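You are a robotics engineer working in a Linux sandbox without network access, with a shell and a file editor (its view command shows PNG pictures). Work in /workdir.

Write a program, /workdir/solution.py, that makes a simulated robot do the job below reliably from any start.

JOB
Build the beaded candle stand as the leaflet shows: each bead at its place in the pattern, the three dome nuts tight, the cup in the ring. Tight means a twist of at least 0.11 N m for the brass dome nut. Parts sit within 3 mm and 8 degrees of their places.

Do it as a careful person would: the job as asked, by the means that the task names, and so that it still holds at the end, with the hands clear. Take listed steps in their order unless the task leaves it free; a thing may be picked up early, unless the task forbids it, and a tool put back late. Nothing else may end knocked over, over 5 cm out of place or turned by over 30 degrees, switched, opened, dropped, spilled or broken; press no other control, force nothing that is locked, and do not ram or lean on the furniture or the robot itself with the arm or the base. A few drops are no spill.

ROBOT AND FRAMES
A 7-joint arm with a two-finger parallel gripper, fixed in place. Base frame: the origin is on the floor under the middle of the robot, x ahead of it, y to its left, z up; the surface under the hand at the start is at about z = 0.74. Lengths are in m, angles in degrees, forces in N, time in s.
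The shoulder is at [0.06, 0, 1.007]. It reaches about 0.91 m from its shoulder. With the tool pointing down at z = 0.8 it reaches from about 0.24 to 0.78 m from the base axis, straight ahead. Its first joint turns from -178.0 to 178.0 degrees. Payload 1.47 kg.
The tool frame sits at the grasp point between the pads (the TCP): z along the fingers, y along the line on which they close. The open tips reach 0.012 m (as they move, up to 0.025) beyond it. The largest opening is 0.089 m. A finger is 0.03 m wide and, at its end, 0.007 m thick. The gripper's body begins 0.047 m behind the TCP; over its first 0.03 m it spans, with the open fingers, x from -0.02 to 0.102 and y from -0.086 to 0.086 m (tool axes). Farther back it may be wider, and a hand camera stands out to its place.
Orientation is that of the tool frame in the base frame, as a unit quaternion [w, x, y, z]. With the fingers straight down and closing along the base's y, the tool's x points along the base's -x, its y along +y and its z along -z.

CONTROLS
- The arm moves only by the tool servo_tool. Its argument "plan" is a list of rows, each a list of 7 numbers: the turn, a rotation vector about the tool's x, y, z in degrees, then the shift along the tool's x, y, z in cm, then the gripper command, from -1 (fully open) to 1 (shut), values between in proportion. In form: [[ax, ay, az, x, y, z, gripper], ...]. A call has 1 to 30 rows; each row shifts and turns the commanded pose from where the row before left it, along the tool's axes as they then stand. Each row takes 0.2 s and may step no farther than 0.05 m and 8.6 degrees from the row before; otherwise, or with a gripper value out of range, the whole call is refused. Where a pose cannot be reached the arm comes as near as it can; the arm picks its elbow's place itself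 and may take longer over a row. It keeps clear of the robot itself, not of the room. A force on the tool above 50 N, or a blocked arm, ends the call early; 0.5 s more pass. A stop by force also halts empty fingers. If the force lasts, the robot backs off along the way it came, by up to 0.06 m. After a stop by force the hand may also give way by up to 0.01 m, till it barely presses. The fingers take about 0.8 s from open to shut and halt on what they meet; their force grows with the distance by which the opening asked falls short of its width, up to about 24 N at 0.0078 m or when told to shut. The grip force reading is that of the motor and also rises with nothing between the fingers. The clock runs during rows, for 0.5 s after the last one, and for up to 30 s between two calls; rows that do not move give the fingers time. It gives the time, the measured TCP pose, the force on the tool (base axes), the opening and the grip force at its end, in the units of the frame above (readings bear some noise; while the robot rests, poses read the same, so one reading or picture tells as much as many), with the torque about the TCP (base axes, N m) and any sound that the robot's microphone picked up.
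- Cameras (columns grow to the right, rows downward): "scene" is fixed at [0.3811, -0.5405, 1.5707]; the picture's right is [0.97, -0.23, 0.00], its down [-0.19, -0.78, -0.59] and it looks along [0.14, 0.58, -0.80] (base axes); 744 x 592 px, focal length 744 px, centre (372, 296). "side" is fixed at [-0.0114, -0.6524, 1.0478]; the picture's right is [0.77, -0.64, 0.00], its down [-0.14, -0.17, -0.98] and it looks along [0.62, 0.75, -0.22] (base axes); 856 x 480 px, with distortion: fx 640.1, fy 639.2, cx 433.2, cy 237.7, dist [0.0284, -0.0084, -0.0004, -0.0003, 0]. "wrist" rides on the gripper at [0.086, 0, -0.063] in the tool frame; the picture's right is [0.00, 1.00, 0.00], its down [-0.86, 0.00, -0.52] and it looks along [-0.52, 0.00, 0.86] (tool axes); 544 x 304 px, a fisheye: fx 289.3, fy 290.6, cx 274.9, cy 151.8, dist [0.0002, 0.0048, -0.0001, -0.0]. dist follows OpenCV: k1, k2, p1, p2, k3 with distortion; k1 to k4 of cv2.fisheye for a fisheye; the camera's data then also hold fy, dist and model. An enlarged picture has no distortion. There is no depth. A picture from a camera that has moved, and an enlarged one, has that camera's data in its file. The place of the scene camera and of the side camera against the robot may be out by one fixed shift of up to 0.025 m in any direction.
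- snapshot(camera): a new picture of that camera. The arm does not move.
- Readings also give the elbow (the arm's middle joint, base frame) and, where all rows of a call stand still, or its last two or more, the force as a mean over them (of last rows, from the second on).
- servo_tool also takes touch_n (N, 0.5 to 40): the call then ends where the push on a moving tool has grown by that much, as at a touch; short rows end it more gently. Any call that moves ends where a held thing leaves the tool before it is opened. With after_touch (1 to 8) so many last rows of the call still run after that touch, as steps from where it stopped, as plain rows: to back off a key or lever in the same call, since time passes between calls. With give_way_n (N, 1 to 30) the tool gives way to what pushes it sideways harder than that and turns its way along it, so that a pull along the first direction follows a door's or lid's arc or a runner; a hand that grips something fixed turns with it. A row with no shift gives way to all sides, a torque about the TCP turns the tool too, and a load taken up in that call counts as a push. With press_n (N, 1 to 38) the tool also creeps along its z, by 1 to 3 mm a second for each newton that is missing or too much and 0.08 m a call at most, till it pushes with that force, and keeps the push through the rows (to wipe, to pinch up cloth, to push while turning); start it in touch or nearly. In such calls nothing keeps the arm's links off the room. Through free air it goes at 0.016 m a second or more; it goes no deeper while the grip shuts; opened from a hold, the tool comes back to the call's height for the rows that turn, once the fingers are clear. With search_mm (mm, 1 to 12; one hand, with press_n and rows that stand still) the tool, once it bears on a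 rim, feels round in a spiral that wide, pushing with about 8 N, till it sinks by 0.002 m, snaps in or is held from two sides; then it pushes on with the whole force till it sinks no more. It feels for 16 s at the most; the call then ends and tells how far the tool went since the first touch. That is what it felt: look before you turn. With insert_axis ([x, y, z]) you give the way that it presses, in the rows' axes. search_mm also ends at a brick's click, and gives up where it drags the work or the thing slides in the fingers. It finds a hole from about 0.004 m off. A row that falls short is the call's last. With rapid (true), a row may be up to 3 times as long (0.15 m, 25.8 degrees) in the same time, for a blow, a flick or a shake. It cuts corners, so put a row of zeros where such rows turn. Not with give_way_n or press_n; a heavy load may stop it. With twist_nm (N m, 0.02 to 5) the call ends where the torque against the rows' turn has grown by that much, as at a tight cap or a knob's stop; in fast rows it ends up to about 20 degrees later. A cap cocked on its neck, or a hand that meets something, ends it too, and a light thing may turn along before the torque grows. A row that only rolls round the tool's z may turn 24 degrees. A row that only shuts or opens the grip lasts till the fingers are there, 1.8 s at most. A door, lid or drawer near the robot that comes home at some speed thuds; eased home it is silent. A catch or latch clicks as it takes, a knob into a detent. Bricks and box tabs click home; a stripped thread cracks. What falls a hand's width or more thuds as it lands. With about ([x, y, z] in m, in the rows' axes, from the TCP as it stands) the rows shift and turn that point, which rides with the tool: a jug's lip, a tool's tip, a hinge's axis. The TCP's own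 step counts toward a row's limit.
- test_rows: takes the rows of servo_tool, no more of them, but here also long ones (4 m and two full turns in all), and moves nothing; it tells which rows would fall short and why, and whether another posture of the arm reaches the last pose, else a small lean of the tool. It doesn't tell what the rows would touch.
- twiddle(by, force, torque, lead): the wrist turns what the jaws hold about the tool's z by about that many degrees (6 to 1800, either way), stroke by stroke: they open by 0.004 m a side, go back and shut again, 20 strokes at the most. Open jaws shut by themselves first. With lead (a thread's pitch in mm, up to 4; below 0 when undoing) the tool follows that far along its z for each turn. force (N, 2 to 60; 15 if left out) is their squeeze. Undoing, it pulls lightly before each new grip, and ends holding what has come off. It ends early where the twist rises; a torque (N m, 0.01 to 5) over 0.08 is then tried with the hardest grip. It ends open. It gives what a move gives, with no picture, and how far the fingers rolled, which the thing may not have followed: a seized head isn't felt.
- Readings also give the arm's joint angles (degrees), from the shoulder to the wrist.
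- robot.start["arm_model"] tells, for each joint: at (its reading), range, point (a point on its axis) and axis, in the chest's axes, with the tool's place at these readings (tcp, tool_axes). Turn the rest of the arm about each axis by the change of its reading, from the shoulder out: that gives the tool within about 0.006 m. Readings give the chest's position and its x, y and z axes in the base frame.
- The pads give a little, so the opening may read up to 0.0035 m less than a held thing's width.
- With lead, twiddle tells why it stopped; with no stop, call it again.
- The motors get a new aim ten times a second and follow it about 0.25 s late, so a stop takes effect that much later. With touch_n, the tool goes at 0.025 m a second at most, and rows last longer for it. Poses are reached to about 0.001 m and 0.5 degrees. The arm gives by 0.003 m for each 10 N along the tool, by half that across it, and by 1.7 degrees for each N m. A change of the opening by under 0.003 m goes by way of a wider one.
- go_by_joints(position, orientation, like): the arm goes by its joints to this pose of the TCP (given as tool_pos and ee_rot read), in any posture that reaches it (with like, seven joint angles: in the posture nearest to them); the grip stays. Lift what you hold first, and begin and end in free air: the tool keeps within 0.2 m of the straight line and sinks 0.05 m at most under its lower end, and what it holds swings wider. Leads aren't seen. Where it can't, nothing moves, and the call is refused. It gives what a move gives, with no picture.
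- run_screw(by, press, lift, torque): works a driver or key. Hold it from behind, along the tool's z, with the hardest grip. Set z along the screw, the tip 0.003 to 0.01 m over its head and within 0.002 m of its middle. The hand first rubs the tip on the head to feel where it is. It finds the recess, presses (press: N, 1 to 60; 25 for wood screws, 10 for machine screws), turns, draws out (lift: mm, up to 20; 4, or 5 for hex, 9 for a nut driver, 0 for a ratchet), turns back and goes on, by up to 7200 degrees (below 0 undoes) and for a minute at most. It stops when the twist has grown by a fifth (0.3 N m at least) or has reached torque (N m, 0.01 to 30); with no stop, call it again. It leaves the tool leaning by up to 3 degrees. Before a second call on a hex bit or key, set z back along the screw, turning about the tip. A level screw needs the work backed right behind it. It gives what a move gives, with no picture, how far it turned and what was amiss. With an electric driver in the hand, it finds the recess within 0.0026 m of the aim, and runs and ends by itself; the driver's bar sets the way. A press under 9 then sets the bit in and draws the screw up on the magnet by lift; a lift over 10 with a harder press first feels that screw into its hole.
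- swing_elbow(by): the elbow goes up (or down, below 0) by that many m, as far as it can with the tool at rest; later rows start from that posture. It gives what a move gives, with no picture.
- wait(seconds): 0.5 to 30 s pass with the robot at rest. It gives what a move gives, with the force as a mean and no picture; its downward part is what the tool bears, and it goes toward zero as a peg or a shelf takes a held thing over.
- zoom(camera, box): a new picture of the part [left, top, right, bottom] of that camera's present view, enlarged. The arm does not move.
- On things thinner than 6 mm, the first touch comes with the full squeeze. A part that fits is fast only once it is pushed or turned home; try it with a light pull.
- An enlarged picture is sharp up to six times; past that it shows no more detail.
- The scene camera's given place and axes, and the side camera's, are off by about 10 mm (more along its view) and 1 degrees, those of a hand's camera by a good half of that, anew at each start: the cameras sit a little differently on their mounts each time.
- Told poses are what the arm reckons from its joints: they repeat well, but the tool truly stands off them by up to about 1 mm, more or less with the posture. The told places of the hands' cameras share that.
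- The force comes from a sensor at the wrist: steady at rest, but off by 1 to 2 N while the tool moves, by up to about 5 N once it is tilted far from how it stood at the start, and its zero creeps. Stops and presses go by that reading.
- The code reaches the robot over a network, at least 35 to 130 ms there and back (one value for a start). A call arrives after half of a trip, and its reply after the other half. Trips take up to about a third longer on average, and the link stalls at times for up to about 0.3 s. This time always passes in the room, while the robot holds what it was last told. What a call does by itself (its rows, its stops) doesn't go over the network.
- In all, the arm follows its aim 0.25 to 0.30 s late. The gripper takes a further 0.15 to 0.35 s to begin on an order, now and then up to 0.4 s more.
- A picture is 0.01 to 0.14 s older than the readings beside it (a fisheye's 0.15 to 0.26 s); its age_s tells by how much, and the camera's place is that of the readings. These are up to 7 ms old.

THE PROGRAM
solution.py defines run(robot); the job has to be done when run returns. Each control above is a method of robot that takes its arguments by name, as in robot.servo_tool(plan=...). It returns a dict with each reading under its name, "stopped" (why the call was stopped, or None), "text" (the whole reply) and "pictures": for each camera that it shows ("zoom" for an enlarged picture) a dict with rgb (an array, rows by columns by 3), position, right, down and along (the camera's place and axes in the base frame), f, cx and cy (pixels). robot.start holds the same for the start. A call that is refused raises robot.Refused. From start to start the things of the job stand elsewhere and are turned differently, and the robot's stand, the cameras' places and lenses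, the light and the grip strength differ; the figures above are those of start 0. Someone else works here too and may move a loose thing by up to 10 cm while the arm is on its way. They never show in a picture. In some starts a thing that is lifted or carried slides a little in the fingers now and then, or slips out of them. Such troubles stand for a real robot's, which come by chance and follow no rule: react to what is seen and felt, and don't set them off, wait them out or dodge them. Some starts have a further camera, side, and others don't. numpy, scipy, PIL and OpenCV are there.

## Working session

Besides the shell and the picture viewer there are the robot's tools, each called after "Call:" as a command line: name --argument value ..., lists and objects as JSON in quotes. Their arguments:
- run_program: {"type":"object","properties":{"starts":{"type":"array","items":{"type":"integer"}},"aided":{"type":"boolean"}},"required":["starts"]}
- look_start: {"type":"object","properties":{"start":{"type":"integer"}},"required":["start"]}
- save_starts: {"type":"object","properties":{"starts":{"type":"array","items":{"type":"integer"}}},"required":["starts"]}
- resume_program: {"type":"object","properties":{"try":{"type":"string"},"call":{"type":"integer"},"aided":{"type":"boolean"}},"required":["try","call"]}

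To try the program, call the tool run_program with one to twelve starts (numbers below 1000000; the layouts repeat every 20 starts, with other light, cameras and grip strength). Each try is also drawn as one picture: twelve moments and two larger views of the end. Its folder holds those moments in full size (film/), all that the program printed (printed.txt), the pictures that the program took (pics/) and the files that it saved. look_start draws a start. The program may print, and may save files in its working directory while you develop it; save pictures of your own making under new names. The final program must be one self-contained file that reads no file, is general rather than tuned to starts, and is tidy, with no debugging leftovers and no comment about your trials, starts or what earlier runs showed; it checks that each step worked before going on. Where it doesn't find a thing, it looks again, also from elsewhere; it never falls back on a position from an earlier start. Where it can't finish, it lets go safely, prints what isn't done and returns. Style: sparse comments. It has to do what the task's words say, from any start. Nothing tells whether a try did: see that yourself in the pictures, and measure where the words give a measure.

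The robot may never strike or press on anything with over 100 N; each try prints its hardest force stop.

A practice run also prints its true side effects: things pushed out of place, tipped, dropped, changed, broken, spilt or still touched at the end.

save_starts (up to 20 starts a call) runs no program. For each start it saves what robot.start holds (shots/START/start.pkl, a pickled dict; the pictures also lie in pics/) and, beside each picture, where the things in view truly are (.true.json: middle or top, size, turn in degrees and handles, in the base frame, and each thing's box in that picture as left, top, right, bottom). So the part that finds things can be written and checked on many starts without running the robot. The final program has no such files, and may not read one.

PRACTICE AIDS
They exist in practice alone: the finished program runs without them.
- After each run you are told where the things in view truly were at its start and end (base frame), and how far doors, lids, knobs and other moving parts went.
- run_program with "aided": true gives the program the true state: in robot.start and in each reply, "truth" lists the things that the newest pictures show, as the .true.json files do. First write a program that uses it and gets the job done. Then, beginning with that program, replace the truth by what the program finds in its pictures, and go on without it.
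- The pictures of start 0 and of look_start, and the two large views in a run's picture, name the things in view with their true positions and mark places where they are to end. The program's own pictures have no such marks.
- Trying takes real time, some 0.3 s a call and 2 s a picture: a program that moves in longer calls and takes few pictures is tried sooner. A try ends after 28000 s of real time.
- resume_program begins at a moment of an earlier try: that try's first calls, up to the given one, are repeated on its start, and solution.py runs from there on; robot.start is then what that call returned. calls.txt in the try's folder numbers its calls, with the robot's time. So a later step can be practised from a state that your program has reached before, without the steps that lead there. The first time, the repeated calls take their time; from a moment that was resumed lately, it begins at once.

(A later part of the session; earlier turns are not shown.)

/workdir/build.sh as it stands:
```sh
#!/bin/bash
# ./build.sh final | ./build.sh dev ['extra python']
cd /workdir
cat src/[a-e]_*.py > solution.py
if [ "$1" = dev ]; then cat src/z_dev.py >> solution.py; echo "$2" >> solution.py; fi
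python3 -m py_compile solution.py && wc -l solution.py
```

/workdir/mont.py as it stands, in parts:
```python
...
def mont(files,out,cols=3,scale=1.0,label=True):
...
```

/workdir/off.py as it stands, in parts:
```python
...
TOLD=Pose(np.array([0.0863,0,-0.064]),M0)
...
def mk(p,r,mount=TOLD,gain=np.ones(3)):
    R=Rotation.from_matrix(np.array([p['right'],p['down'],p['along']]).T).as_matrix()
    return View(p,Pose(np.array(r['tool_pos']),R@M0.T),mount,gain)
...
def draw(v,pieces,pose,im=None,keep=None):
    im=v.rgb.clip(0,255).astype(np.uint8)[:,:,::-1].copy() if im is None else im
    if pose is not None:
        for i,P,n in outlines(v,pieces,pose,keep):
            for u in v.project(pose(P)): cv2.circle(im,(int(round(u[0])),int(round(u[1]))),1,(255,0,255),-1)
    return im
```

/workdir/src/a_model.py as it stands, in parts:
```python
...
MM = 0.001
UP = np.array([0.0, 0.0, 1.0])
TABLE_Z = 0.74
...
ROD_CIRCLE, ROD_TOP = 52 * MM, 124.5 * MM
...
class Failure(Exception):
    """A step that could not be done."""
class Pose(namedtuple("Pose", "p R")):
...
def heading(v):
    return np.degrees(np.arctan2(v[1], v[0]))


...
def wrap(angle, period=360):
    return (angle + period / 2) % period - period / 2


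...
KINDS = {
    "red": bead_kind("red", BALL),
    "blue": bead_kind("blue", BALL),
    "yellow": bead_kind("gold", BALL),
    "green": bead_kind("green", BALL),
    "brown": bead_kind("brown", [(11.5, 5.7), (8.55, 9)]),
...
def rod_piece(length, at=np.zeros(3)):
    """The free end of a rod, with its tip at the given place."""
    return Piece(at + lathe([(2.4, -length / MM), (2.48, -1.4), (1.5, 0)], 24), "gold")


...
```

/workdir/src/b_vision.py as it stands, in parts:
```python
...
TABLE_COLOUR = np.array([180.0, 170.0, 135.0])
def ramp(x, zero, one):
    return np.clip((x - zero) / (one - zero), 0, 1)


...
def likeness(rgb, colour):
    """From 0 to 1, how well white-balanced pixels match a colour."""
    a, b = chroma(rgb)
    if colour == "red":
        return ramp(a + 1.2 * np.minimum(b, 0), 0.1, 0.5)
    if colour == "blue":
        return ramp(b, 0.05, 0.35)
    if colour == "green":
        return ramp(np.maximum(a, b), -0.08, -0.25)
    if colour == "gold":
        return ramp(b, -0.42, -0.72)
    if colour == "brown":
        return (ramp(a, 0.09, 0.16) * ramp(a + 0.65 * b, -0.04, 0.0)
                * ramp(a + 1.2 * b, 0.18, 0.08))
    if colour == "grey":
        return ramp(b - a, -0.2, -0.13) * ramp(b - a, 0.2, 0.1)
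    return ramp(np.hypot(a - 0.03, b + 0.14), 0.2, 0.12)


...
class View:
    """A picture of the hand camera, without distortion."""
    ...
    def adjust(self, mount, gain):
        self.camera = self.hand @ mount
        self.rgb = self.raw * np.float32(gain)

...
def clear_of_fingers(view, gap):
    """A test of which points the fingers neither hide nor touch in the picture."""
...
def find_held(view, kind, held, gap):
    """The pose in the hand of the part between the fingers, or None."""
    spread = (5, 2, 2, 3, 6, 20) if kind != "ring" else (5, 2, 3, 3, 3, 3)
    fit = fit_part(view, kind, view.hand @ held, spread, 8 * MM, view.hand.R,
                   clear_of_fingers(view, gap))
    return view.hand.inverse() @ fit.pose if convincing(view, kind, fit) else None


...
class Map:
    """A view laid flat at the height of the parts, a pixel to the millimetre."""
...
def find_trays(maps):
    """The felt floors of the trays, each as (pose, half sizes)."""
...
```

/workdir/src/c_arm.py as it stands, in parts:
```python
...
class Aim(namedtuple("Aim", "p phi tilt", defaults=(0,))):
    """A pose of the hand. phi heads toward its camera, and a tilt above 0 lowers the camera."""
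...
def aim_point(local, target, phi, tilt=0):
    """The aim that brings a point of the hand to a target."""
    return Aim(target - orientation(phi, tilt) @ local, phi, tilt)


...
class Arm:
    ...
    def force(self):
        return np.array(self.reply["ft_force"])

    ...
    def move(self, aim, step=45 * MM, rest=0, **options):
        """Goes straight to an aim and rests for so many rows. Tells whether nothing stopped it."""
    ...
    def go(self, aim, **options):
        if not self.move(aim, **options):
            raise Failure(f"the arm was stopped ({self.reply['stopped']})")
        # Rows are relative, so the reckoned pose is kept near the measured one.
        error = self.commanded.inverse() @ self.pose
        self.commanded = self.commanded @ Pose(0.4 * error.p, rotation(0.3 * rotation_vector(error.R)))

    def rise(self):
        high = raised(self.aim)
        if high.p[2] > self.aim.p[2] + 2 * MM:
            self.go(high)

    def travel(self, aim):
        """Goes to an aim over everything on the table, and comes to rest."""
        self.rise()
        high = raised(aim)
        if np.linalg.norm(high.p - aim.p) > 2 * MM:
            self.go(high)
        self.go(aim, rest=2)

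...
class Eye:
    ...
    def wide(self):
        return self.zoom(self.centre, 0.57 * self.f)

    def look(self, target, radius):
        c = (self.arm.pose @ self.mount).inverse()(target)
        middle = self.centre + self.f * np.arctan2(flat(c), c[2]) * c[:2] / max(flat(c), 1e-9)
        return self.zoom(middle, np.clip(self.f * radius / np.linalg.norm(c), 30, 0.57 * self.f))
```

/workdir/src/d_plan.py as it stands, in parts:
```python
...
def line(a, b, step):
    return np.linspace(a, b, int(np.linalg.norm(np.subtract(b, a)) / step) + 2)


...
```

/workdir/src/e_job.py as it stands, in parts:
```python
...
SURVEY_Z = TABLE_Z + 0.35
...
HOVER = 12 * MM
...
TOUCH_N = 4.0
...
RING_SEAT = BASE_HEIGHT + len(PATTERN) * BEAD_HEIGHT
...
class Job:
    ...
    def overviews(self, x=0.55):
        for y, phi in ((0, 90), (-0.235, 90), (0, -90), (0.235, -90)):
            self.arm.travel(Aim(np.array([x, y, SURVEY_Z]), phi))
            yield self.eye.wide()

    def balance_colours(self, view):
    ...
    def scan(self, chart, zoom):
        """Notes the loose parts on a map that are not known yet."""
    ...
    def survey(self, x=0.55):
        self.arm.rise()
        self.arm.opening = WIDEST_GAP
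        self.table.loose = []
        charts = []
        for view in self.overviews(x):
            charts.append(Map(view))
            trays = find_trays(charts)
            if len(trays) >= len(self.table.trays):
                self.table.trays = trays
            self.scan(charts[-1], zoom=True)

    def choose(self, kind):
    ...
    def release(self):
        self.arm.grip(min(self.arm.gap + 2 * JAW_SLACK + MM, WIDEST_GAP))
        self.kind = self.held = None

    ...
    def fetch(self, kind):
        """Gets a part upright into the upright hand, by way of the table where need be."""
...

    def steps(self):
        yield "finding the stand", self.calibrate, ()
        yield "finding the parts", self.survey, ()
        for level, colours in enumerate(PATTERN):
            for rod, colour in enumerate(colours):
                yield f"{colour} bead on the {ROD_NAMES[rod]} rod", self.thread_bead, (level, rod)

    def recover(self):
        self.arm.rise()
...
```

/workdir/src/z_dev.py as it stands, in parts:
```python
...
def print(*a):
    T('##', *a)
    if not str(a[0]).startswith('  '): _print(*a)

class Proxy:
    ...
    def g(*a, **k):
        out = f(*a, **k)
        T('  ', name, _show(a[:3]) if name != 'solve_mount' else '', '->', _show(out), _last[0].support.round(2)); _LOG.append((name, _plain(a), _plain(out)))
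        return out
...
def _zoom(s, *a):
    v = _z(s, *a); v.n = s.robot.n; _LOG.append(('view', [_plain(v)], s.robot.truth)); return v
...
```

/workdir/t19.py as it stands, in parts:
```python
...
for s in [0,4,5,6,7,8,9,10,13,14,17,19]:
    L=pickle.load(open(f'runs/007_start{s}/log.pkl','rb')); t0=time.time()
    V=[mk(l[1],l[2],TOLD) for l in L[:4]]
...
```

```bash
cd /workdir; python3 - <<'E'
p='/workdir/src/b_vision.py'; s=open(p).read()
s=s.replace("return ramp(b, -0.42, -0.72)","return ramp(b, -0.42, -0.72) * ramp(a, -0.15, -0.03)")
open(p,'w').write(s)
p='/workdir/src/e_job.py'; s=open(p).read()
s=s.replace('''        charts = []
        for view in self.overviews(x):
            charts.append(Map(view))
            trays = find_trays(charts)
            if len(trays) >= len(self.table.trays):
                self.table.trays = trays
            self.scan(charts[-1], zoom=True)
''','''        if not self.table.trays:
            self.table.trays = find_trays([Map(view) for view in self.overviews()])
        for view in self.overviews(x):
            self.scan(Map(view), zoom=True)
''')
s=s.replace('''        for y, phi in ((0, 90), (-0.235, 90), (0, -90), (0.235, -90)):
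            self.arm.travel(Aim(np.array([x, y, SURVEY_Z]), phi))
            yield self.eye.wide()
''','''        for side in (1, -1) if self.arm.aim.phi > 0 else (-1, 1):
            for y in (0, -0.235 * side):
                self.arm.travel(Aim(np.array([x, y, SURVEY_Z]), 90 * side))
                yield self.eye.wide()
''')
s=s.replace('''    def steps(self):''','''    def over_rods(self, height):
        """The aim that has the held ring's holes on the rods, and its underside at a height."""
        ring = self.arm.aim.pose @ self.held
        phi = self.arm.aim.phi + wrap(heading(self.table.stand.R[:, 0]) - heading(ring.R[:, 0]), 120)
        return aim_point(self.held(-KINDS["ring"].half * UP), self.table.stand(height * UP), phi)

    def fit_ring(self):
        self.fetch("ring")
        self.arm.travel(self.over_rods(ROD_TOP + HOVER))
        view = self.eye.look((self.arm.pose @ self.held).p, 0.1)
        held = find_held(view, "ring", self.held, self.arm.gap)
        if not held:
            raise Failure("the ring could not be made out in the hand")
        self.held = held
        self.arm.go(self.over_rods(ROD_TOP + 4 * MM), step=4 * MM, rest=1)
        zero = self.arm.force
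        ok = self.arm.move(self.over_rods(RING_SEAT + MM), step=2 * MM, rest=2, touch_n=TOUCH_N)
        print("   ring", ok, (self.arm.force - zero).round(1))
        if (self.arm.pose @ self.held).p[2] > TABLE_Z + ROD_TOP - 2 * MM:
            raise Failure("the ring did not go onto the rods")
        self.release()
        self.arm.rise()

    def steps(self):''')
s=s.replace('''self.thread_bead, (level, rod)
''','''self.thread_bead, (level, rod)
        yield "ring", self.fit_ring, ()
''')
open(p,'w').write(s)
E
cat > rl.py <<'E'
# run-log helper
from off import *
def unp(x):
    if isinstance(x,tuple) and x[0]=='Pose': return Pose(x[1],x[2])
    return [unp(y) for y in x] if isinstance(x,list) else x
class Run:
    def __init__(s,name):
        s.d=glob.glob(f'/workdir/runs/{name}*')[0] if not glob.glob(f'/workdir/runs/{name}') else f'/workdir/runs/{name}'; s.L=pickle.load(open(s.d+'/log.pkl','rb'))
        F=sorted(glob.glob(s.d+'/pics/*_zoom.png'),key=lambda f:int(f.split('/')[-1].split('_')[0]))
        V=[l for l in s.L if l[0]=='view']; F=F[-len(V):]
        if len(F)!=len(V): print('pic count mismatch',len(F),len(V))
        s.f={l[1][0][1]:f for l,f in zip(V,F)}; s.v={l[1][0][1]:l[1][0] for l in V}; s.truth={l[1][0][1]:l[2] for l in V}
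    def view(s,x):
        if isinstance(x,int): x=s.v[x]
        f=s.f[x[1]]; j=json.load(open(f[:-3]+'json')); j['rgb']=cv2.imread(f)[:,:,::-1]
        v=View(j,unp(x[2]),unp(x[3]),x[4]); v.n=x[1]; return v
    def calls(s,name,kind=None):
        for l in s.L:
            if l[0]==name and (kind is None or l[1][1] in kind): yield [s.view(l[1][0])]+unp(l[1][1:]),unp(l[2])
def label(im,t):
    cv2.putText(im,str(t),(5,30),0,1,(0,0,0),5); cv2.putText(im,str(t),(5,30),0,1,(255,255,255),2); return im
E
./build.sh dev
```

```text
1381 solution.py
```

Call:
run_program --starts '[0,10]'

```text
start 0: the program ran to its end; ended at 485 s after 366 calls; force stops 0; side effects: none; picture: runs/009_start0/film.png
truly, at the start (base frame, m): brown wooden bead middle [0.79, 0.128, 0.757], turned -90.0 degrees; brown wooden bead middle [0.49, 0.112, 0.749], turned -55.0 degrees; brown wooden bead middle [0.682, 0.17, 0.757], turned -179.0 degrees; red round bead middle [0.632, 0.102, 0.757], turned 127.0 degrees; yellow round bead middle [0.434, 0.11, 0.749], turned -55.0 degrees; blue round bead middle [0.648, 0.361, 0.749], turned -157.0 degrees; blue round bead middle [0.719, 0.309, 0.749], turned 128.0 degrees; red round bead middle [0.79, 0.185, 0.757], turned -90.0 degrees; yellow round bead middle [0.574, 0.154, 0.757], turned 91.0 degrees; yellow round bead middle [0.627, 0.212, 0.757], turned 79.0 degrees; blue round bead middle [0.777, 0.259, 0.757], turned -179.0 degrees; red round bead middle [0.739, 0.102, 0.757], turned 67.0 degrees; white faceted bead middle [0.682, 0.128, 0.757], turned -90.0 degrees; white faceted bead middle [0.736, 0.185, 0.757], turned -90.0 degrees; white faceted bead middle [0.672, 0.27, 0.757], turned -170.0 degrees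; wooden top ring middle [0.742, -0.22, 0.762], turned -90.0 degrees
truly, at the end (base frame, m): brown wooden bead middle [0.631, 0.025, 0.768], turned 56.0 degrees; brown wooden bead middle [0.632, -0.065, 0.768], turned -25.0 degrees; brown wooden bead middle [0.709, -0.02, 0.768], turned -124.0 degrees; red round bead middle [0.709, -0.02, 0.786], turned 34.0 degrees; yellow round bead middle [0.631, 0.026, 0.786], turned 9.0 degrees; blue round bead middle [0.709, -0.02, 0.804], turned -51.0 degrees; blue round bead middle [0.631, -0.065, 0.786], turned -2.0 degrees; red round bead middle [0.79, 0.185, 0.757], turned -90.0 degrees; yellow round bead middle [0.631, -0.065, 0.804], turned 32.0 degrees; yellow round bead middle [0.627, 0.212, 0.757], turned 79.0 degrees; blue round bead middle [0.646, 0.07, 0.751], turned 7.0 degrees; red round bead middle [0.631, 0.025, 0.804], turned 68.0 degrees; white faceted bead middle [0.682, 0.128, 0.757], turned -90.0 degrees; white faceted bead middle [0.736, 0.185, 0.757], turned -90.0 degrees; white faceted bead middle [0.672, 0.27, 0.757], turned -170.0 degrees; wooden top ring middle [0.742, -0.22, 0.762], turned -90.0 degrees
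brown bead on the front right rod: the bead did not go onto the rod
brown bead on the back rod: the bead did not go onto the rod
blue bead on the front right rod: the part and the rod's tip could not be made out
red bead on the front right rod: the arm fell short
red bead on the front right rod: the arm fell short
red bead on the front right rod: the arm fell short
red bead on the front right rod: the arm fell short
Not done: red bead on the front right rod; blue bead on the front left rod; yellow bead on the back rod; white bead on the front right rod; white bead on the front left rod; white bead on the back rod; ring

start 10: the program ran to its end; ended at 410 s after 303 calls; force stops 0; side effects: none; picture: runs/009_start10/film.png
truly, at the start (base frame, m): brown wooden bead middle [0.756, 0.128, 0.757], turned 165.0 degrees; brown wooden bead middle [0.4, 0.149, 0.749], turned -129.0 degrees; brown wooden bead middle [0.632, 0.185, 0.757], turned -90.0 degrees; red round bead middle [0.578, 0.102, 0.757], turned 179.0 degrees; yellow round bead middle [0.511, 0.325, 0.749], turned -81.0 degrees; blue round bead middle [0.543, 0.306, 0.751], turned 6.0 degrees; blue round bead middle [0.686, 0.242, 0.757], turned -90.0 degrees; red round bead middle [0.74, 0.185, 0.757], turned -90.0 degrees; yellow round bead middle [0.524, 0.128, 0.757], turned -90.0 degrees; yellow round bead middle [0.601, 0.226, 0.757], turned 34.0 degrees; blue round bead middle [0.776, 0.338, 0.749], turned -123.0 degrees; red round bead middle [0.678, 0.109, 0.757], turned 96.0 degrees; white faceted bead middle [0.632, 0.128, 0.757], turned -90.0 degrees; white faceted bead middle [0.686, 0.185, 0.757], turned -90.0 degrees; white faceted bead middle [0.714,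 0.323, 0.749], turned 46.0 degrees; wooden top ring middle [0.692, -0.22, 0.762], turned -90.0 degrees
truly, at the end (base frame, m): brown wooden bead middle [0.659, -0.02, 0.768], turned -7.0 degrees; brown wooden bead middle [0.58, -0.065, 0.768], turned -22.0 degrees; brown wooden bead middle [0.58, 0.025, 0.768], turned -73.0 degrees; red round bead middle [0.658, -0.02, 0.786], turned 89.0 degrees; yellow round bead middle [0.511, 0.325, 0.749], turned -81.0 degrees; blue round bead middle [0.58, -0.064, 0.786], turned 104.0 degrees; blue round bead middle [0.658, -0.02, 0.804], turned -160.0 degrees; red round bead middle [0.58, -0.065, 0.822], turned 100.0 degrees; yellow round bead middle [0.58, 0.026, 0.786], turned -95.0 degrees; yellow round bead middle [0.58, -0.065, 0.804], turned 34.0 degrees; blue round bead middle [0.776, 0.338, 0.749], turned -123.0 degrees; red round bead middle [0.58, 0.025, 0.804], turned 7.0 degrees; white faceted bead middle [0.632, 0.128, 0.757], turned -90.0 degrees; white faceted bead middle [0.686, 0.185, 0.757], turned -90.0 degrees; white faceted bead middle [0.714, 0.323, 0.749], turned 46.0 degrees; wooden top ring middle [0.692, -0.22, 0.762], turned -90.0 degrees
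blue bead on the front right rod: the part sits askew in the fingers
blue bead on the front left rod: there is no room to take the blue part
blue bead on the front left rod: there is no room to take the blue part
blue bead on the front left rod: there is no room to take the blue part
blue bead on the front left rod: there is no room to take the blue part
Not done: blue bead on the front left rod; yellow bead on the back rod; white bead on the front right rod; white bead on the front left rod; white bead on the back rod; ring
```

```bash
cd /workdir; cat > tr.sh <<'E'
#!/bin/bash
# tr.sh run pattern before after
sed "s/servo_tool//; s/ M \[[^]]*\]//; s/{'mean force[^}]*}//; s/j3,7/j/; s/{'touch_n': \([0-9.]*\)}/T\1/" runs/$1/trace.txt | grep -B${3:-8} -A${4:-0} -m${5:-9} -E "$2" | cut -c1-${W:-190}
E
chmod +x tr.sh; ./tr.sh 009_start0 "did not go|made out|fell short" 9 0 4; echo; ./tr.sh 009_start10 "askew" 12 0;  ./tr.sh 009_start10 "no room" 3 0 1
```

```text
60  3  t 57.3 [0.49, 0.1123, 0.822] phi -90.0 tilt -0.2 F [-0.2, 0.0, -0.5] gap 0.0223 23.2 j -41.2 96.3  
61  3  t 58.5 [0.4904, 0.1123, 0.93] phi -90.1 tilt -0.2 F [0.0, 0.4, -0.6] gap 0.0223 23.8 j -42.3 106.9  
62  6  t 60.4 [0.632, -0.0651, 0.929] phi -59.8 tilt -0.1 F [-0.3, -0.7, -0.1] gap 0.0223 23.8 j -43.8 40.1  
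63  3  t 61.6 [0.6312, -0.0653, 0.9029] phi -60.0 tilt -0.1 F [0.0, 0.1, -0.2] gap 0.0223 23.7 j -42.8 39.3  
   find_held (pic64, brown, [-0.0004  0.      0.0178] lean 179.9 to -89 yaw -85.6) -> [ 0.0014 -0.0001  0.0174] lean 179.1 to -177 yaw -83.1 [0.83 0.99 0.  ]
   find_tip (pic64, [ 0.6314 -0.0648  0.8645], 0.1052) -> [ 0.6322 -0.0666  0.8645] [0.88]
65  4  t 63.1 [0.6315, -0.0654, 0.895] phi -60.0 tilt -0.1 F [0.0, 0.0, -0.3] gap 0.0223 23.9 j -42.4 39.0  
66  3 T4.0 t 64.2 [0.6318, -0.0648, 0.8901] phi -60.0 tilt -0.1 F [-0.7, 0.0, 0.3] gap 0.0223 24.2 j -42.0 38.9 stopped in row 1: the force on the tool changed by as much as was asked; the c
##    depth 12 False [-0.7  0.   0.6]
## brown bead on the front right rod: the bead did not go onto the rod
--
169  3  t 188.8 [0.7281, 0.1366, 0.8298] phi -50.2 tilt -0.0 F [0.2, -0.2, -0.4] gap 0.0223 24.0 j -34.7 48.4  
170  3  t 190.8 [0.7279, 0.1373, 0.9292] phi -50.2 tilt 0.1 F [-0.1, -0.3, -0.2] gap 0.0223 24.0 j -34.8 51.4  
171  7  t 193.5 [0.7101, -0.0189, 0.9304] phi 0.0 tilt -0.0 F [0.2, -0.2, -0.5] gap 0.0223 24.4 j -31.7 -12.4  
172  3  t 194.7 [0.7095, -0.0191, 0.903] phi 0.0 tilt -0.0 F [-0.1, -0.2, -0.2] gap 0.0223 23.8 j -31.1 -12.9  
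   find_held (pic173, brown, [-0.0002  0.      0.0177] lean 179.8 to 49 yaw -49.6) -> [ 0.0008 -0.      0.0177] lean 179.2 to 179 yaw -47.8 [0.79 0.95 0.  ]
   find_tip (pic173, [ 0.7093 -0.0196  0.8645], 0.1052) -> [ 0.7108 -0.0195  0.8645] [0.9]
174  4  t 196.1 [0.7107, -0.0198, 0.896] phi 0.0 tilt -0.0 F [-0.2, 0.0, -0.1] gap 0.0223 24.3 j -30.9 -13.0  
175  3 T4.0 t 197.3 [0.7105, -0.0198, 0.8906] phi 0.0 tilt -0.0 F [-0.6, 0.0, -0.1] gap 0.0223 23.3 j -30.7 -13.1 stopped in row 1: the force on the tool changed by as much as was asked; the
##    depth 12 False [-0.4  0.   0. ]
## brown bead on the back rod: the bead did not go onto the rod
--
227  9  t 276.2 [0.6314, -0.0651, 0.9294] phi -119.6 tilt 0.1 F [0.0, -0.1, -0.1] gap 0.0015 20.4 j -38.4 101.6  
228  3  t 277.4 [0.6311, -0.0648, 0.9034] phi -120.0 tilt 0.1 F [0.2, 0.0, -0.2] gap 0.0015 19.7 j -39.8 100.5  
   find_held (pic229, blue, [-0.0001  0.      0.0184] lean 179.6 to -64 yaw 78.5) -> None [0.   0.15 0.  ]
   find_tip (pic229, [ 0.6314 -0.0648  0.8645], 0.0872) -> [ 0.6305 -0.0655  0.8645] [0.89]
230  1  t 278.4 [0.6312, -0.0647, 0.9294] phi -120.0 tilt 0.1 F [-0.1, -0.2, -0.1] gap 0.0015 20.2 j -40.4 101.4  
231  25  t 284.0 [0.6314, -0.0651, 0.9297] phi 60.3 tilt 0.1 F [0.2, -0.1, -0.4] gap 0.0015 19.9 j -10.2 -69.3  
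232  3  t 285.2 [0.6316, -0.0643, 0.9038] phi 60.1 tilt 0.1 F [0.0, -0.1, -0.1] gap 0.0015 19.8 j -9.9 -69.4  
   find_held (pic233, blue, [-0.0001  0.      0.0184] lean 179.6 to -64 yaw 78.5) -> None [0.   0.12 0.  ]
   find_tip (pic233, [ 0.6314 -0.0648  0.8645], 0.0872) -> [ 0.6319 -0.0635  0.8645] [0.89]
## blue bead on the front right rod: the part and the rod's tip could not be made out
--
357  3  t 474.8 [0.7395, -0.0191, 0.9301] phi 0.2 tilt -0.1 F [0.3, -0.2, 0.1] gap 0.0319 0.1 j -8.9 -4.6  
   sits (pic358, blue, [ 0.7093 -0.0196  0.8043] lean 0.0 to 0 yaw 0.0) -> ([ 0.7092 -0.0196  0.8051] lean 0.1 to 56 yaw -2.4, [0.917  0.4767 0.    ], 0.5446173784292793)
##    sits True
== step 11 red bead on the front right rod call 358
359  6  t 477.0 [0.7808, 0.1829, 0.9299] phi 39.7 tilt -14.9 F [-0.2, -0.5, -0.5] gap 0.0499 0.1 j 2.8 -29.0  
360  5  t 478.5 [0.791, 0.1854, 0.8331] phi 39.7 tilt -15.0 F [0.0, -0.2, 0.1] gap 0.0499 0.0 j 3.2 -30.0  
   find_part (pic361, red, [0.7916 0.1862 0.757 ]) -> [0.7898 0.1849 0.7572] lean 0.5 to -125 yaw -3.7 [0.92 0.96 0.  ]
362  3  t 480.1 [0.7811, 0.1825, 0.9295] phi 39.8 tilt -15.1 F [0.0, -0.4, 0.1] gap 0.0316 0.1 j 3.3 -28.8  
363  18  t 481.5 [0.7763, 0.181, 0.929] phi 60.3 tilt -11.1 F [0.2, -0.4, 0.0] gap 0.0319 0.0 j 6.0 -48.1  {'out of reach, approached as far as the arm can': 'row 4 (row 4: the arm is stretc
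## red bead on the front right rod: the arm fell short

160  7  t 203.6 [0.3998, 0.2205, 0.9292] phi -60.1 tilt -0.0 F [-0.4, 0.1, -0.1] gap 0.0499 0.1 j -24.8 97.5  
161  5  t 205.2 [0.4, 0.2201, 0.8318] phi -60.1 tilt -0.1 F [-0.2, -0.1, 0.0] gap 0.0499 0.1 j -24.8 92.7  
   find_part (pic162, blue, [0.3968 0.2258 0.749 ]) -> [0.3963 0.2221 0.746 ] lean 0.1 to -0 yaw 0.2 [0.98 0.93 0.  ]
163  2  t 206.3 [0.3972, 0.2204, 0.822] phi -60.1 tilt -0.1 F [-0.1, -0.3, -0.1] gap 0.0319 0.0 j -24.5 92.4  
164  3 T4.0 t 209.3 [0.3977, 0.2204, 0.7674] phi -60.3 tilt -0.0 F [-0.1, -0.2, -0.2] gap 0.0319 0.1 j -26.2 85.0  
165  1  t 210.6 [0.3976, 0.2204, 0.7673] phi -60.3 tilt -0.0 F [0.0, -0.4, -0.2] gap 0.0228 27.9 j -26.2 85.0  
166  3  t 211.8 [0.3968, 0.2203, 0.8216] phi -60.3 tilt -0.1 F [-0.1, -0.4, 0.1] gap 0.0228 28.1 j -28.8 92.3  
167  3  t 213.1 [0.3974, 0.2203, 0.9298] phi -59.6 tilt -0.2 F [-0.1, -0.1, -0.7] gap 0.0228 27.6 j -26.1 97.7  
168  9  t 215.5 [0.5814, -0.0649, 0.9291] phi -0.1 tilt -0.3 F [0.1, -0.2, 0.0] gap 0.0221 27.8 j -49.9 -18.3  
169  3  t 216.6 [0.5801, -0.0653, 0.9036] phi -0.2 tilt -0.0 F [-0.1, -0.5, -0.1] gap 0.0221 27.7 j -48.5 -19.3  
   find_held (pic170, blue, [-0.0003  0.      0.0184] lean 179.9 to -60 yaw -60.5) -> [ 0.0019 -0.0003  0.0148] lean 165.7 to -93 yaw -60.6 [0.78 0.7  0.  ]
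   find_tip (pic170, [ 0.5802 -0.0651  0.8645], 0.0872) -> [ 0.5795 -0.0653  0.8645] [0.97]
## blue bead on the front right rod: the part sits askew in the fingers
   sits (pic303, red, [ 0.5802 -0.0651  0.8223] lean 0.0 to 0 yaw 0.0) -> ([ 0.5782 -0.0656  0.821 ] lean 0.2 to 9 yaw 5.1, [0.8594 0.3953 0.    ], 0.4577221214535281)
##    sits True
== step 12 blue bead on the front left rod call 303
## blue bead on the front left rod: there is no room to take the blue part
```

```bash
cd /workdir; for r in 009_start0 009_start10; do stat -c '%y %n' runs/$r/pics/000_scene.png runs/$r/film.png runs/$r/trace.txt; done; ./tr.sh 009_start0 "find_bare|solve_mount" 0 0; ./tr.sh 009_start0 "^227" 7 0; grep -h -E "find_tip" runs/009_start0/trace.txt -B2 | grep -v "find_held\|^--" | sed 's/.*\] phi/phi/; s/ tilt.*//; s/find_tip//' | paste - - | cut -c1-130; grep -E "depth 12" runs/009_start*/trace.txt | cut -d'#' -f3 | tr '\n' ' '
```

```text
1970-01-01 00:00:00.000000000 +0000 runs/009_start0/pics/000_scene.png
1970-01-01 00:00:00.000000000 +0000 runs/009_start0/film.png
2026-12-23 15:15:05.614724117 +0000 runs/009_start0/trace.txt
1970-01-01 00:00:00.000000000 +0000 runs/009_start10/pics/000_scene.png
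1970-01-01 00:00:00.000000000 +0000 runs/009_start10/film.png
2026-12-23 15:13:39.877122744 +0000 runs/009_start10/trace.txt
   find_bare_stand (pic6, [ 0.657 -0.017  0.74 ]) -> [ 0.6553 -0.0153  0.7413] lean 0.3 to -170 yaw -0.1 [0.69 0.96 0.57 0.99]
--
   find_bare_stand (pic8, [ 0.6553 -0.0153  0.7413]) -> [ 0.6522 -0.0184  0.7419] lean 0.4 to -146 yaw -0.0 [0.87 0.97 0.53 0.99]
--
   find_bare_stand (pic10, [ 0.6553 -0.0153  0.7413]) -> [ 0.6584 -0.014   0.7414] lean 0.3 to 171 yaw 0.2 [0.95 0.98 0.99 0.51]
--
   find_bare_stand (pic12, [ 0.6553 -0.0153  0.7413]) -> [ 0.6628 -0.0207  0.7415] lean 0.1 to 125 yaw -0.1 [0.95 0.98 0.98 0.39]
--
   find_bare_stand (pic14, [ 0.6553 -0.0153  0.7413]) -> [ 0.6567 -0.025   0.7413] lean 0.1 to -22 yaw -0.1 [0.88 0.59 0.93 0.99]
   solve_mount  -> ([ 0.0816  0.0038 -0.0625] lean 31.3 to -180 yaw 89.9, [ 0.6573 -0.0197  0.74  ] lean 0.0 to 0 yaw 0.1, 0.00024203353435440773) [0.88 0.59 0.93 0.99]
221  3  t 265.3 [0.4604, 0.2392, 0.8212] phi 79.7 tilt 0.0 F [0.2, 0.0, -0.3] gap 0.0223 24.6 j -3.6 -50.1  
222  3  t 266.5 [0.4603, 0.2391, 0.9294] phi 80.3 tilt -0.0 F [0.0, -0.4, 0.2] gap 0.0223 6.5 j -3.1 -49.3  
223  19  t 271.6 [0.6303, -0.064, 0.929] phi -60.1 tilt 0.1 F [0.1, -0.1, -0.2] gap 0.0019 19.8 j -29.9 45.1  
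224  3  t 272.8 [0.6306, -0.0648, 0.9039] phi -60.1 tilt 0.1 F [-0.1, -0.1, -0.2] gap 0.0015 19.7 j -29.2 44.4  
   find_held (pic225, blue, [-0.0001  0.      0.0184] lean 179.6 to -64 yaw 78.5) -> None [0.   0.14 0.  ]
   find_tip (pic225, [ 0.6314 -0.0648  0.8645], 0.0872) -> [ 0.6313 -0.0651  0.8645] [0.88]
226  1  t 273.9 [0.6308, -0.0648, 0.9296] phi -59.6 tilt -0.0 F [-0.1, -0.3, -0.2] gap 0.0015 19.9 j -29.5 44.7  
227  9  t 276.2 [0.6314, -0.0651, 0.9294] phi -119.6 tilt 0.1 F [0.0, -0.1, -0.1] gap 0.0015 20.4 j -38.4 101.6  
phi -60.0	    (pic64, [ 0.6314 -0.0648  0.8645], 0.1052) -> [ 0.6322 -0.0666  0.8645] [0.88]
phi -60.0	    (pic84, [ 0.6314 -0.0648  0.8645], 0.1052) -> [ 0.6312 -0.0647  0.8645] [0.95]
phi -0.2	    (pic122, [0.6312 0.0253 0.8645], 0.1052) -> [0.631  0.0255 0.8645] [0.96]
phi 0.0	    (pic173, [ 0.7093 -0.0196  0.8645], 0.1052) -> [ 0.7108 -0.0195  0.8645] [0.9]
phi 0.0	    (pic193, [ 0.7093 -0.0196  0.8645], 0.1052) -> [ 0.7091 -0.0197  0.8645] [0.94]
phi -60.1	    (pic225, [ 0.6314 -0.0648  0.8645], 0.0872) -> [ 0.6313 -0.0651  0.8645] [0.88]
phi -120.0	    (pic229, [ 0.6314 -0.0648  0.8645], 0.0872) -> [ 0.6305 -0.0655  0.8645] [0.89]
phi 60.1	    (pic233, [ 0.6314 -0.0648  0.8645], 0.0872) -> [ 0.6319 -0.0635  0.8645] [0.89]
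phi -59.7	    (pic259, [ 0.6314 -0.0648  0.8645], 0.0872) -> [ 0.6312 -0.0645  0.8645] [0.92]
phi 0.3	    (pic277, [0.6312 0.0253 0.8645], 0.0872) -> [0.631  0.0253 0.8645] [0.97]
phi 0.0	    (pic295, [ 0.7093 -0.0196  0.8645], 0.0872) -> [ 0.7089 -0.0195  0.8645] [0.95]
phi -59.9	    (pic313, [ 0.6314 -0.0648  0.8645], 0.0692) -> [ 0.6309 -0.0646  0.8645] [0.94]
phi 0.2	    (pic333, [0.6312 0.0253 0.8645], 0.0692) -> [0.6309 0.0255 0.8645] [0.96]
phi 0.3	    (pic351, [ 0.7093 -0.0196  0.8645], 0.0692) -> [ 0.7089 -0.0196  0.8645] [0.95]
    depth 12 False [-0.7  0.   0.6]     depth 12 True [ 0.2 -0.8  0. ]     depth 12 True [ 1.1 -0.2  0. ]     depth 12 False [-0.4  0.   0. ]     depth 12 True [ 2.   0.  -0.2]     depth 12 True [ 0.1  0.4 -0.1]     depth 12 False [-0.2 -0.2 -0.3]     depth 12 True [ 0.1 -0.1 -0.1]     depth 12 True [ 0.  -0.1  0.1]     depth 12 False [-0.4 -0.3  0.3]     depth 12 True [ 0.1 -0.7  2.7]     depth 12 True [2.6 0.5 1.1]     depth 12 True [1.8 0.6 0. ]     depth 12 True [2.5 1.1 1.6]     depth 12 True [0.  0.2 0.2]     depth 12 True [0.2 0.3 0.1]     depth 12 True [ 0.5  0.8 -0.1]     depth 12 True [-0.1  0.2 -0.1]     depth 12 True [0.  0.1 0.1]     depth 12 True [-0.1 -0.1  0.1]     depth 12 True [ 0.2 -0.1  0. ] 
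```

```bash
cd /workdir; cat > t20.py <<'E'
from rl import *
ims=[]
for name,ns in (('009_start0',(64,173,229,233,277)),('009_start10',(170,))):
    r=Run(name); H={a[0].n:(a,o) for a,o in r.calls('find_held')}
    for a,o in r.calls('find_tip'):
        v=a[0]
        if v.n in ns:
            im=draw(v,[rod_piece(.03)],Pose(o,np.eye(3))); b,h=H[v.n]
            if h: im=draw(v,KINDS[b[1]].pieces,v.hand@h,im,clear_of_fingers(v,b[3]))
            ims.append(label(im,v.n))
mont.mont(ims,'tmp/a.png',3,0.9)
E
python3 t20.py;  ./tr.sh 009_start0 "depth 12 False" 5 4 | tail -22
```

```text
--
276  3  t 351.3 [0.6307, 0.0253, 0.9035] phi 0.3 tilt 0.0 F [-0.1, 0.1, -0.2] gap 0.0229 24.0 j -14.9 -2.1  
   find_held (pic277, yellow, [-0.0001  0.      0.0178] lean 179.5 to 152 yaw -62.4) -> [-0.0002 -0.0001  0.0174] lean 179.0 to -180 yaw -61.2 [0.82 0.6  0.  ]
   find_tip (pic277, [0.6312 0.0253 0.8645], 0.0872) -> [0.631  0.0253 0.8645] [0.97]
278  4  t 352.8 [0.631, 0.0254, 0.8955] phi 0.3 tilt 0.0 F [-0.1, 0.1, -0.1] gap 0.0229 23.9 j -14.8 -2.2  
279  3 T4.0 t 354.3 [0.6316, 0.0252, 0.8805] phi 0.3 tilt 0.0 F [-0.3, -0.1, -0.4] gap 0.0229 23.7 j -14.5 -2.4 stopped in row 3: the force on the tool changed by as much as was asked; the c
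##    depth 12 False [-0.2 -0.2 -0.3]
280  4 T4.0 t 357.5 [0.6314, 0.0255, 0.8236] phi 0.3 tilt 0.0 F [-0.1, 0.2, 0.1] gap 0.0229 23.8 j -13.4 -3.3  
##    depth 67 True [0.  0.1 0.2]
281  1  t 358.7 [0.6314, 0.0255, 0.8237] phi 0.3 tilt -0.1 F [0.1, 0.2, 0.1] gap 0.0325 0.1 j -13.4 -3.3  
282  3  t 359.9 [0.6305, 0.025, 0.9293] phi -0.2 tilt -0.0 F [0.1, 0.6, 0.2] gap 0.0325 0.1 j -14.3 -1.1  
--
332  3  t 438.8 [0.6312, 0.0257, 0.908] phi 0.2 tilt -0.1 F [0.3, -0.1, -0.2] gap 0.0229 23.7 j -13.0 -1.4  
   find_held (pic333, red, [0.0004 0.     0.0216] lean 180.0 to -111 yaw 2.8) -> [-0.0003 -0.0001  0.021 ] lean 179.4 to -174 yaw 3.5 [0.81 0.62 0.  ]
   find_tip (pic333, [0.6312 0.0253 0.8645], 0.0692) -> [0.6309 0.0255 0.8645] [0.96]
334  4  t 440.3 [0.6314, 0.0256, 0.8987] phi 0.2 tilt -0.1 F [0.4, 0.0, 0.1] gap 0.0229 24.0 j -12.9 -1.5  
335  3 T4.0 t 441.8 [0.6314, 0.0253, 0.8844] phi 0.2 tilt -0.1 F [0.0, -0.3, 0.4] gap 0.0229 23.7 j -12.7 -1.7 stopped in row 3: the force on the tool changed by as much as was asked; the co
##    depth 12 False [-0.4 -0.3  0.3]
336  4 T4.0 t 445.1 [0.631, 0.0252, 0.8266] phi 0.2 tilt -0.1 F [0.6, -0.1, 0.1] gap 0.0229 23.1 j -11.7 -2.5  
##    depth 68 True [ 0.2 -0.1  0. ]
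337  1  t 446.6 [0.631, 0.0252, 0.8266] phi 0.2 tilt -0.1 F [0.2, -0.1, 0.3] gap 0.0332 0.1 j -11.7 -2.5  
338  3  t 447.8 [0.6311, 0.0256, 0.9293] phi 0.1 tilt -0.0 F [0.3, -0.3, -0.3] gap 0.0332 0.1 j -12.4 -0.9  
```

View /workdir/tmp/a.png

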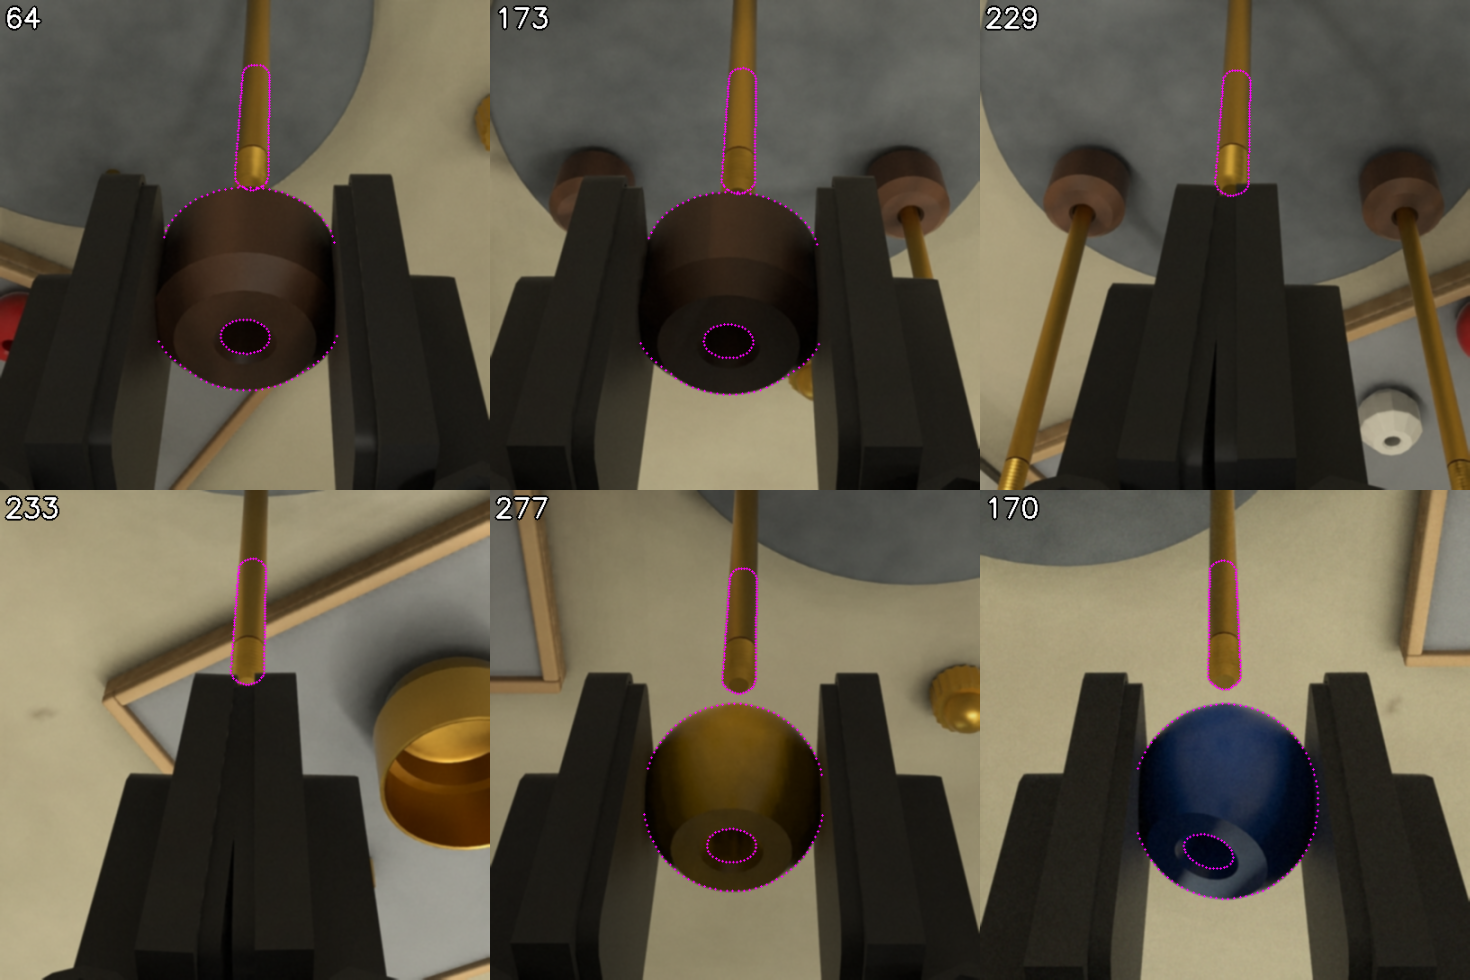

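```bash
cd /workdir; cat > t21.py <<'E'
from off import *
ims=[]
for s in [0,4,5,6,7,8,9,10,13,14,17,19]:
    L=pickle.load(open(f'runs/007_start{s}/log.pkl','rb'))
    V=[mk(l[1],l[2],TOLD) for l in L[:4]]
    Ms=[Map(v) for v in V]
    ref=np.median(np.concatenate([m.rgb[m.valid&(Map.GRID[...,0]<0.48)] for m in Ms]),0); g=TABLE_COLOUR/ref; g/=g[1]
    for v in V: v.adjust(TOLD,g)
    m=Map(V[1]); tr=max(find_trays([m]),key=lambda t:t[0].p[1])
    i=int((tr[0].p[0]+tr[1][0]-0.18)*1000); j=int((tr[0].p[1]+0.7)*1000)
    im=np.ascontiguousarray(m.rgb[i-40:i+60,j-130:j+190].clip(0,255).astype(np.uint8)[::-1,::-1,::-1]); im=cv2.resize(im,None,fx=1.5,fy=1.5)
    for d in (0,20): cv2.line(im,(0,int((60-d)*1.5)),(480,int((60-d)*1.5)),(255,0,255),1)
    ims.append(im)
mont.mont(ims,'tmp/a.png',3,1)
E
python3 t21.py
```

```text
Traceback (most recent call last):
  File "/workdir/t21.py", line 9, in <module>
    m=Map(V[1]); tr=max(find_trays([m]),key=lambda t:t[0].p[1])
                    ~~~^^^^^^^^^^^^^^^^^^^^^^^^^^^^^^^^^^^^^^^^
ValueError: max() iterable argument is empty
```

View /workdir/tmp/a.png

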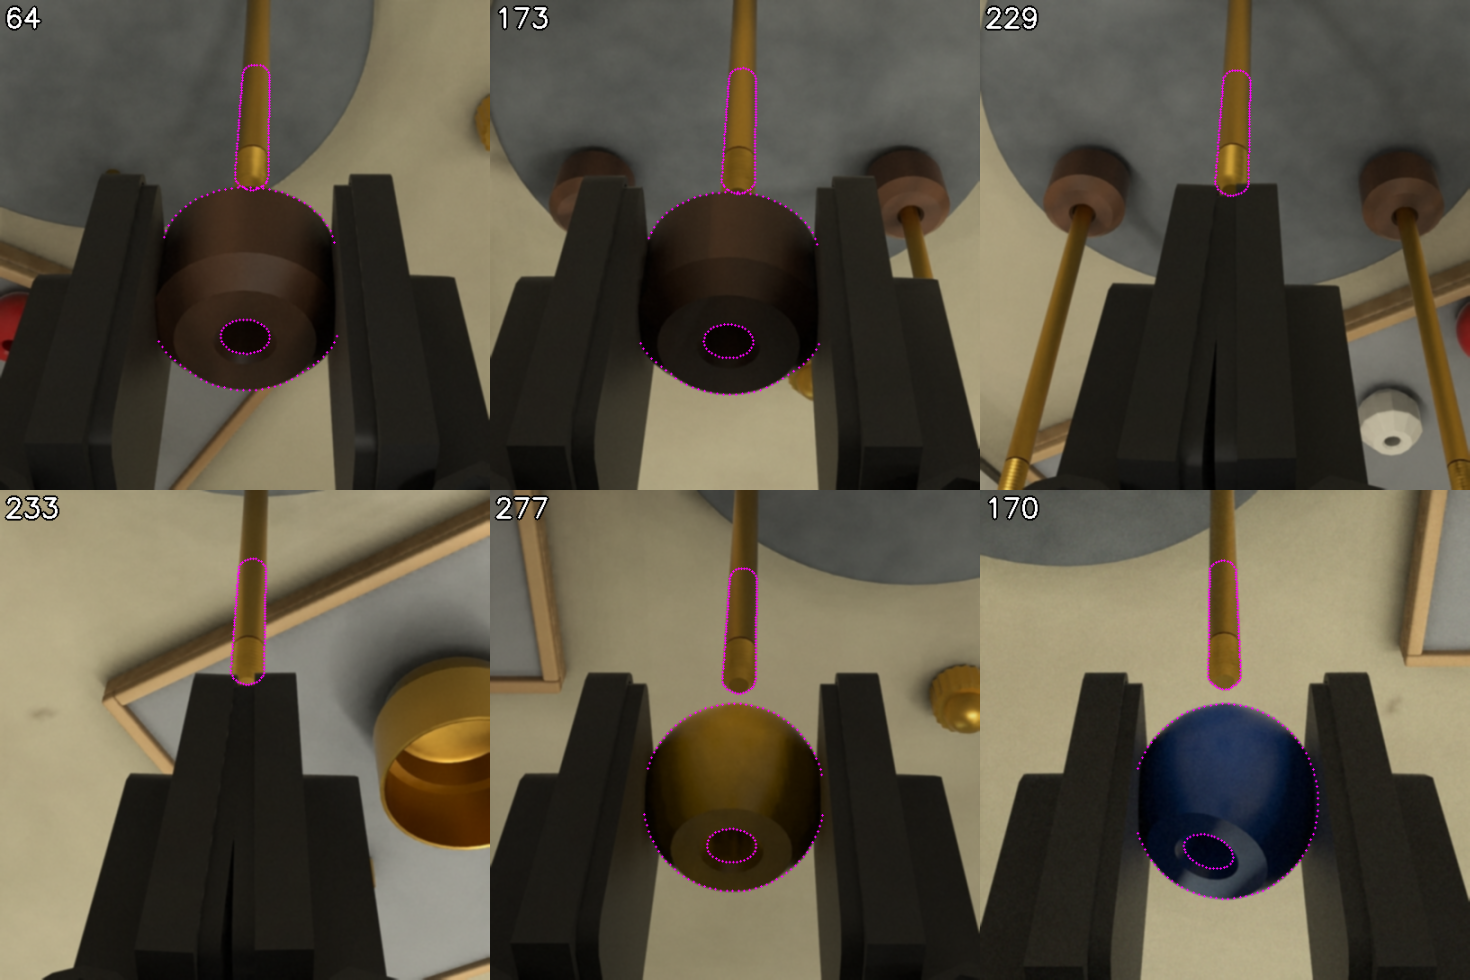

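```bash
cd /workdir; sed -i 's/find_trays(\[m\])/find_trays(Ms)/' t21.py; sed -i 's/np.ascontiguousarray(m.rgb\[/np.ascontiguousarray(np.where(m.valid[...,None],m.rgb,Ms[0].rgb)[/' t21.py; rm tmp/a.png; python3 t21.py
```

```text
Traceback (most recent call last):
  File "/workdir/t21.py", line 9, in <module>
    m=Map(V[1]); tr=max(find_trays(Ms),key=lambda t:t[0].p[1])
                    ~~~^^^^^^^^^^^^^^^^^^^^^^^^^^^^^^^^^^^^^^^
ValueError: max() iterable argument is empty
```

View /workdir/tmp/a.png

```text
The path /workdir/tmp/a.png does not exist. Please provide a valid path.
```

```bash
cd /workdir; sed -i 's/m=Map(V\[1\]);/Ms=[Map(v) for v in V]; m=Ms[1];/' t21.py; python3 t21.py
```

```text
(no output)
```

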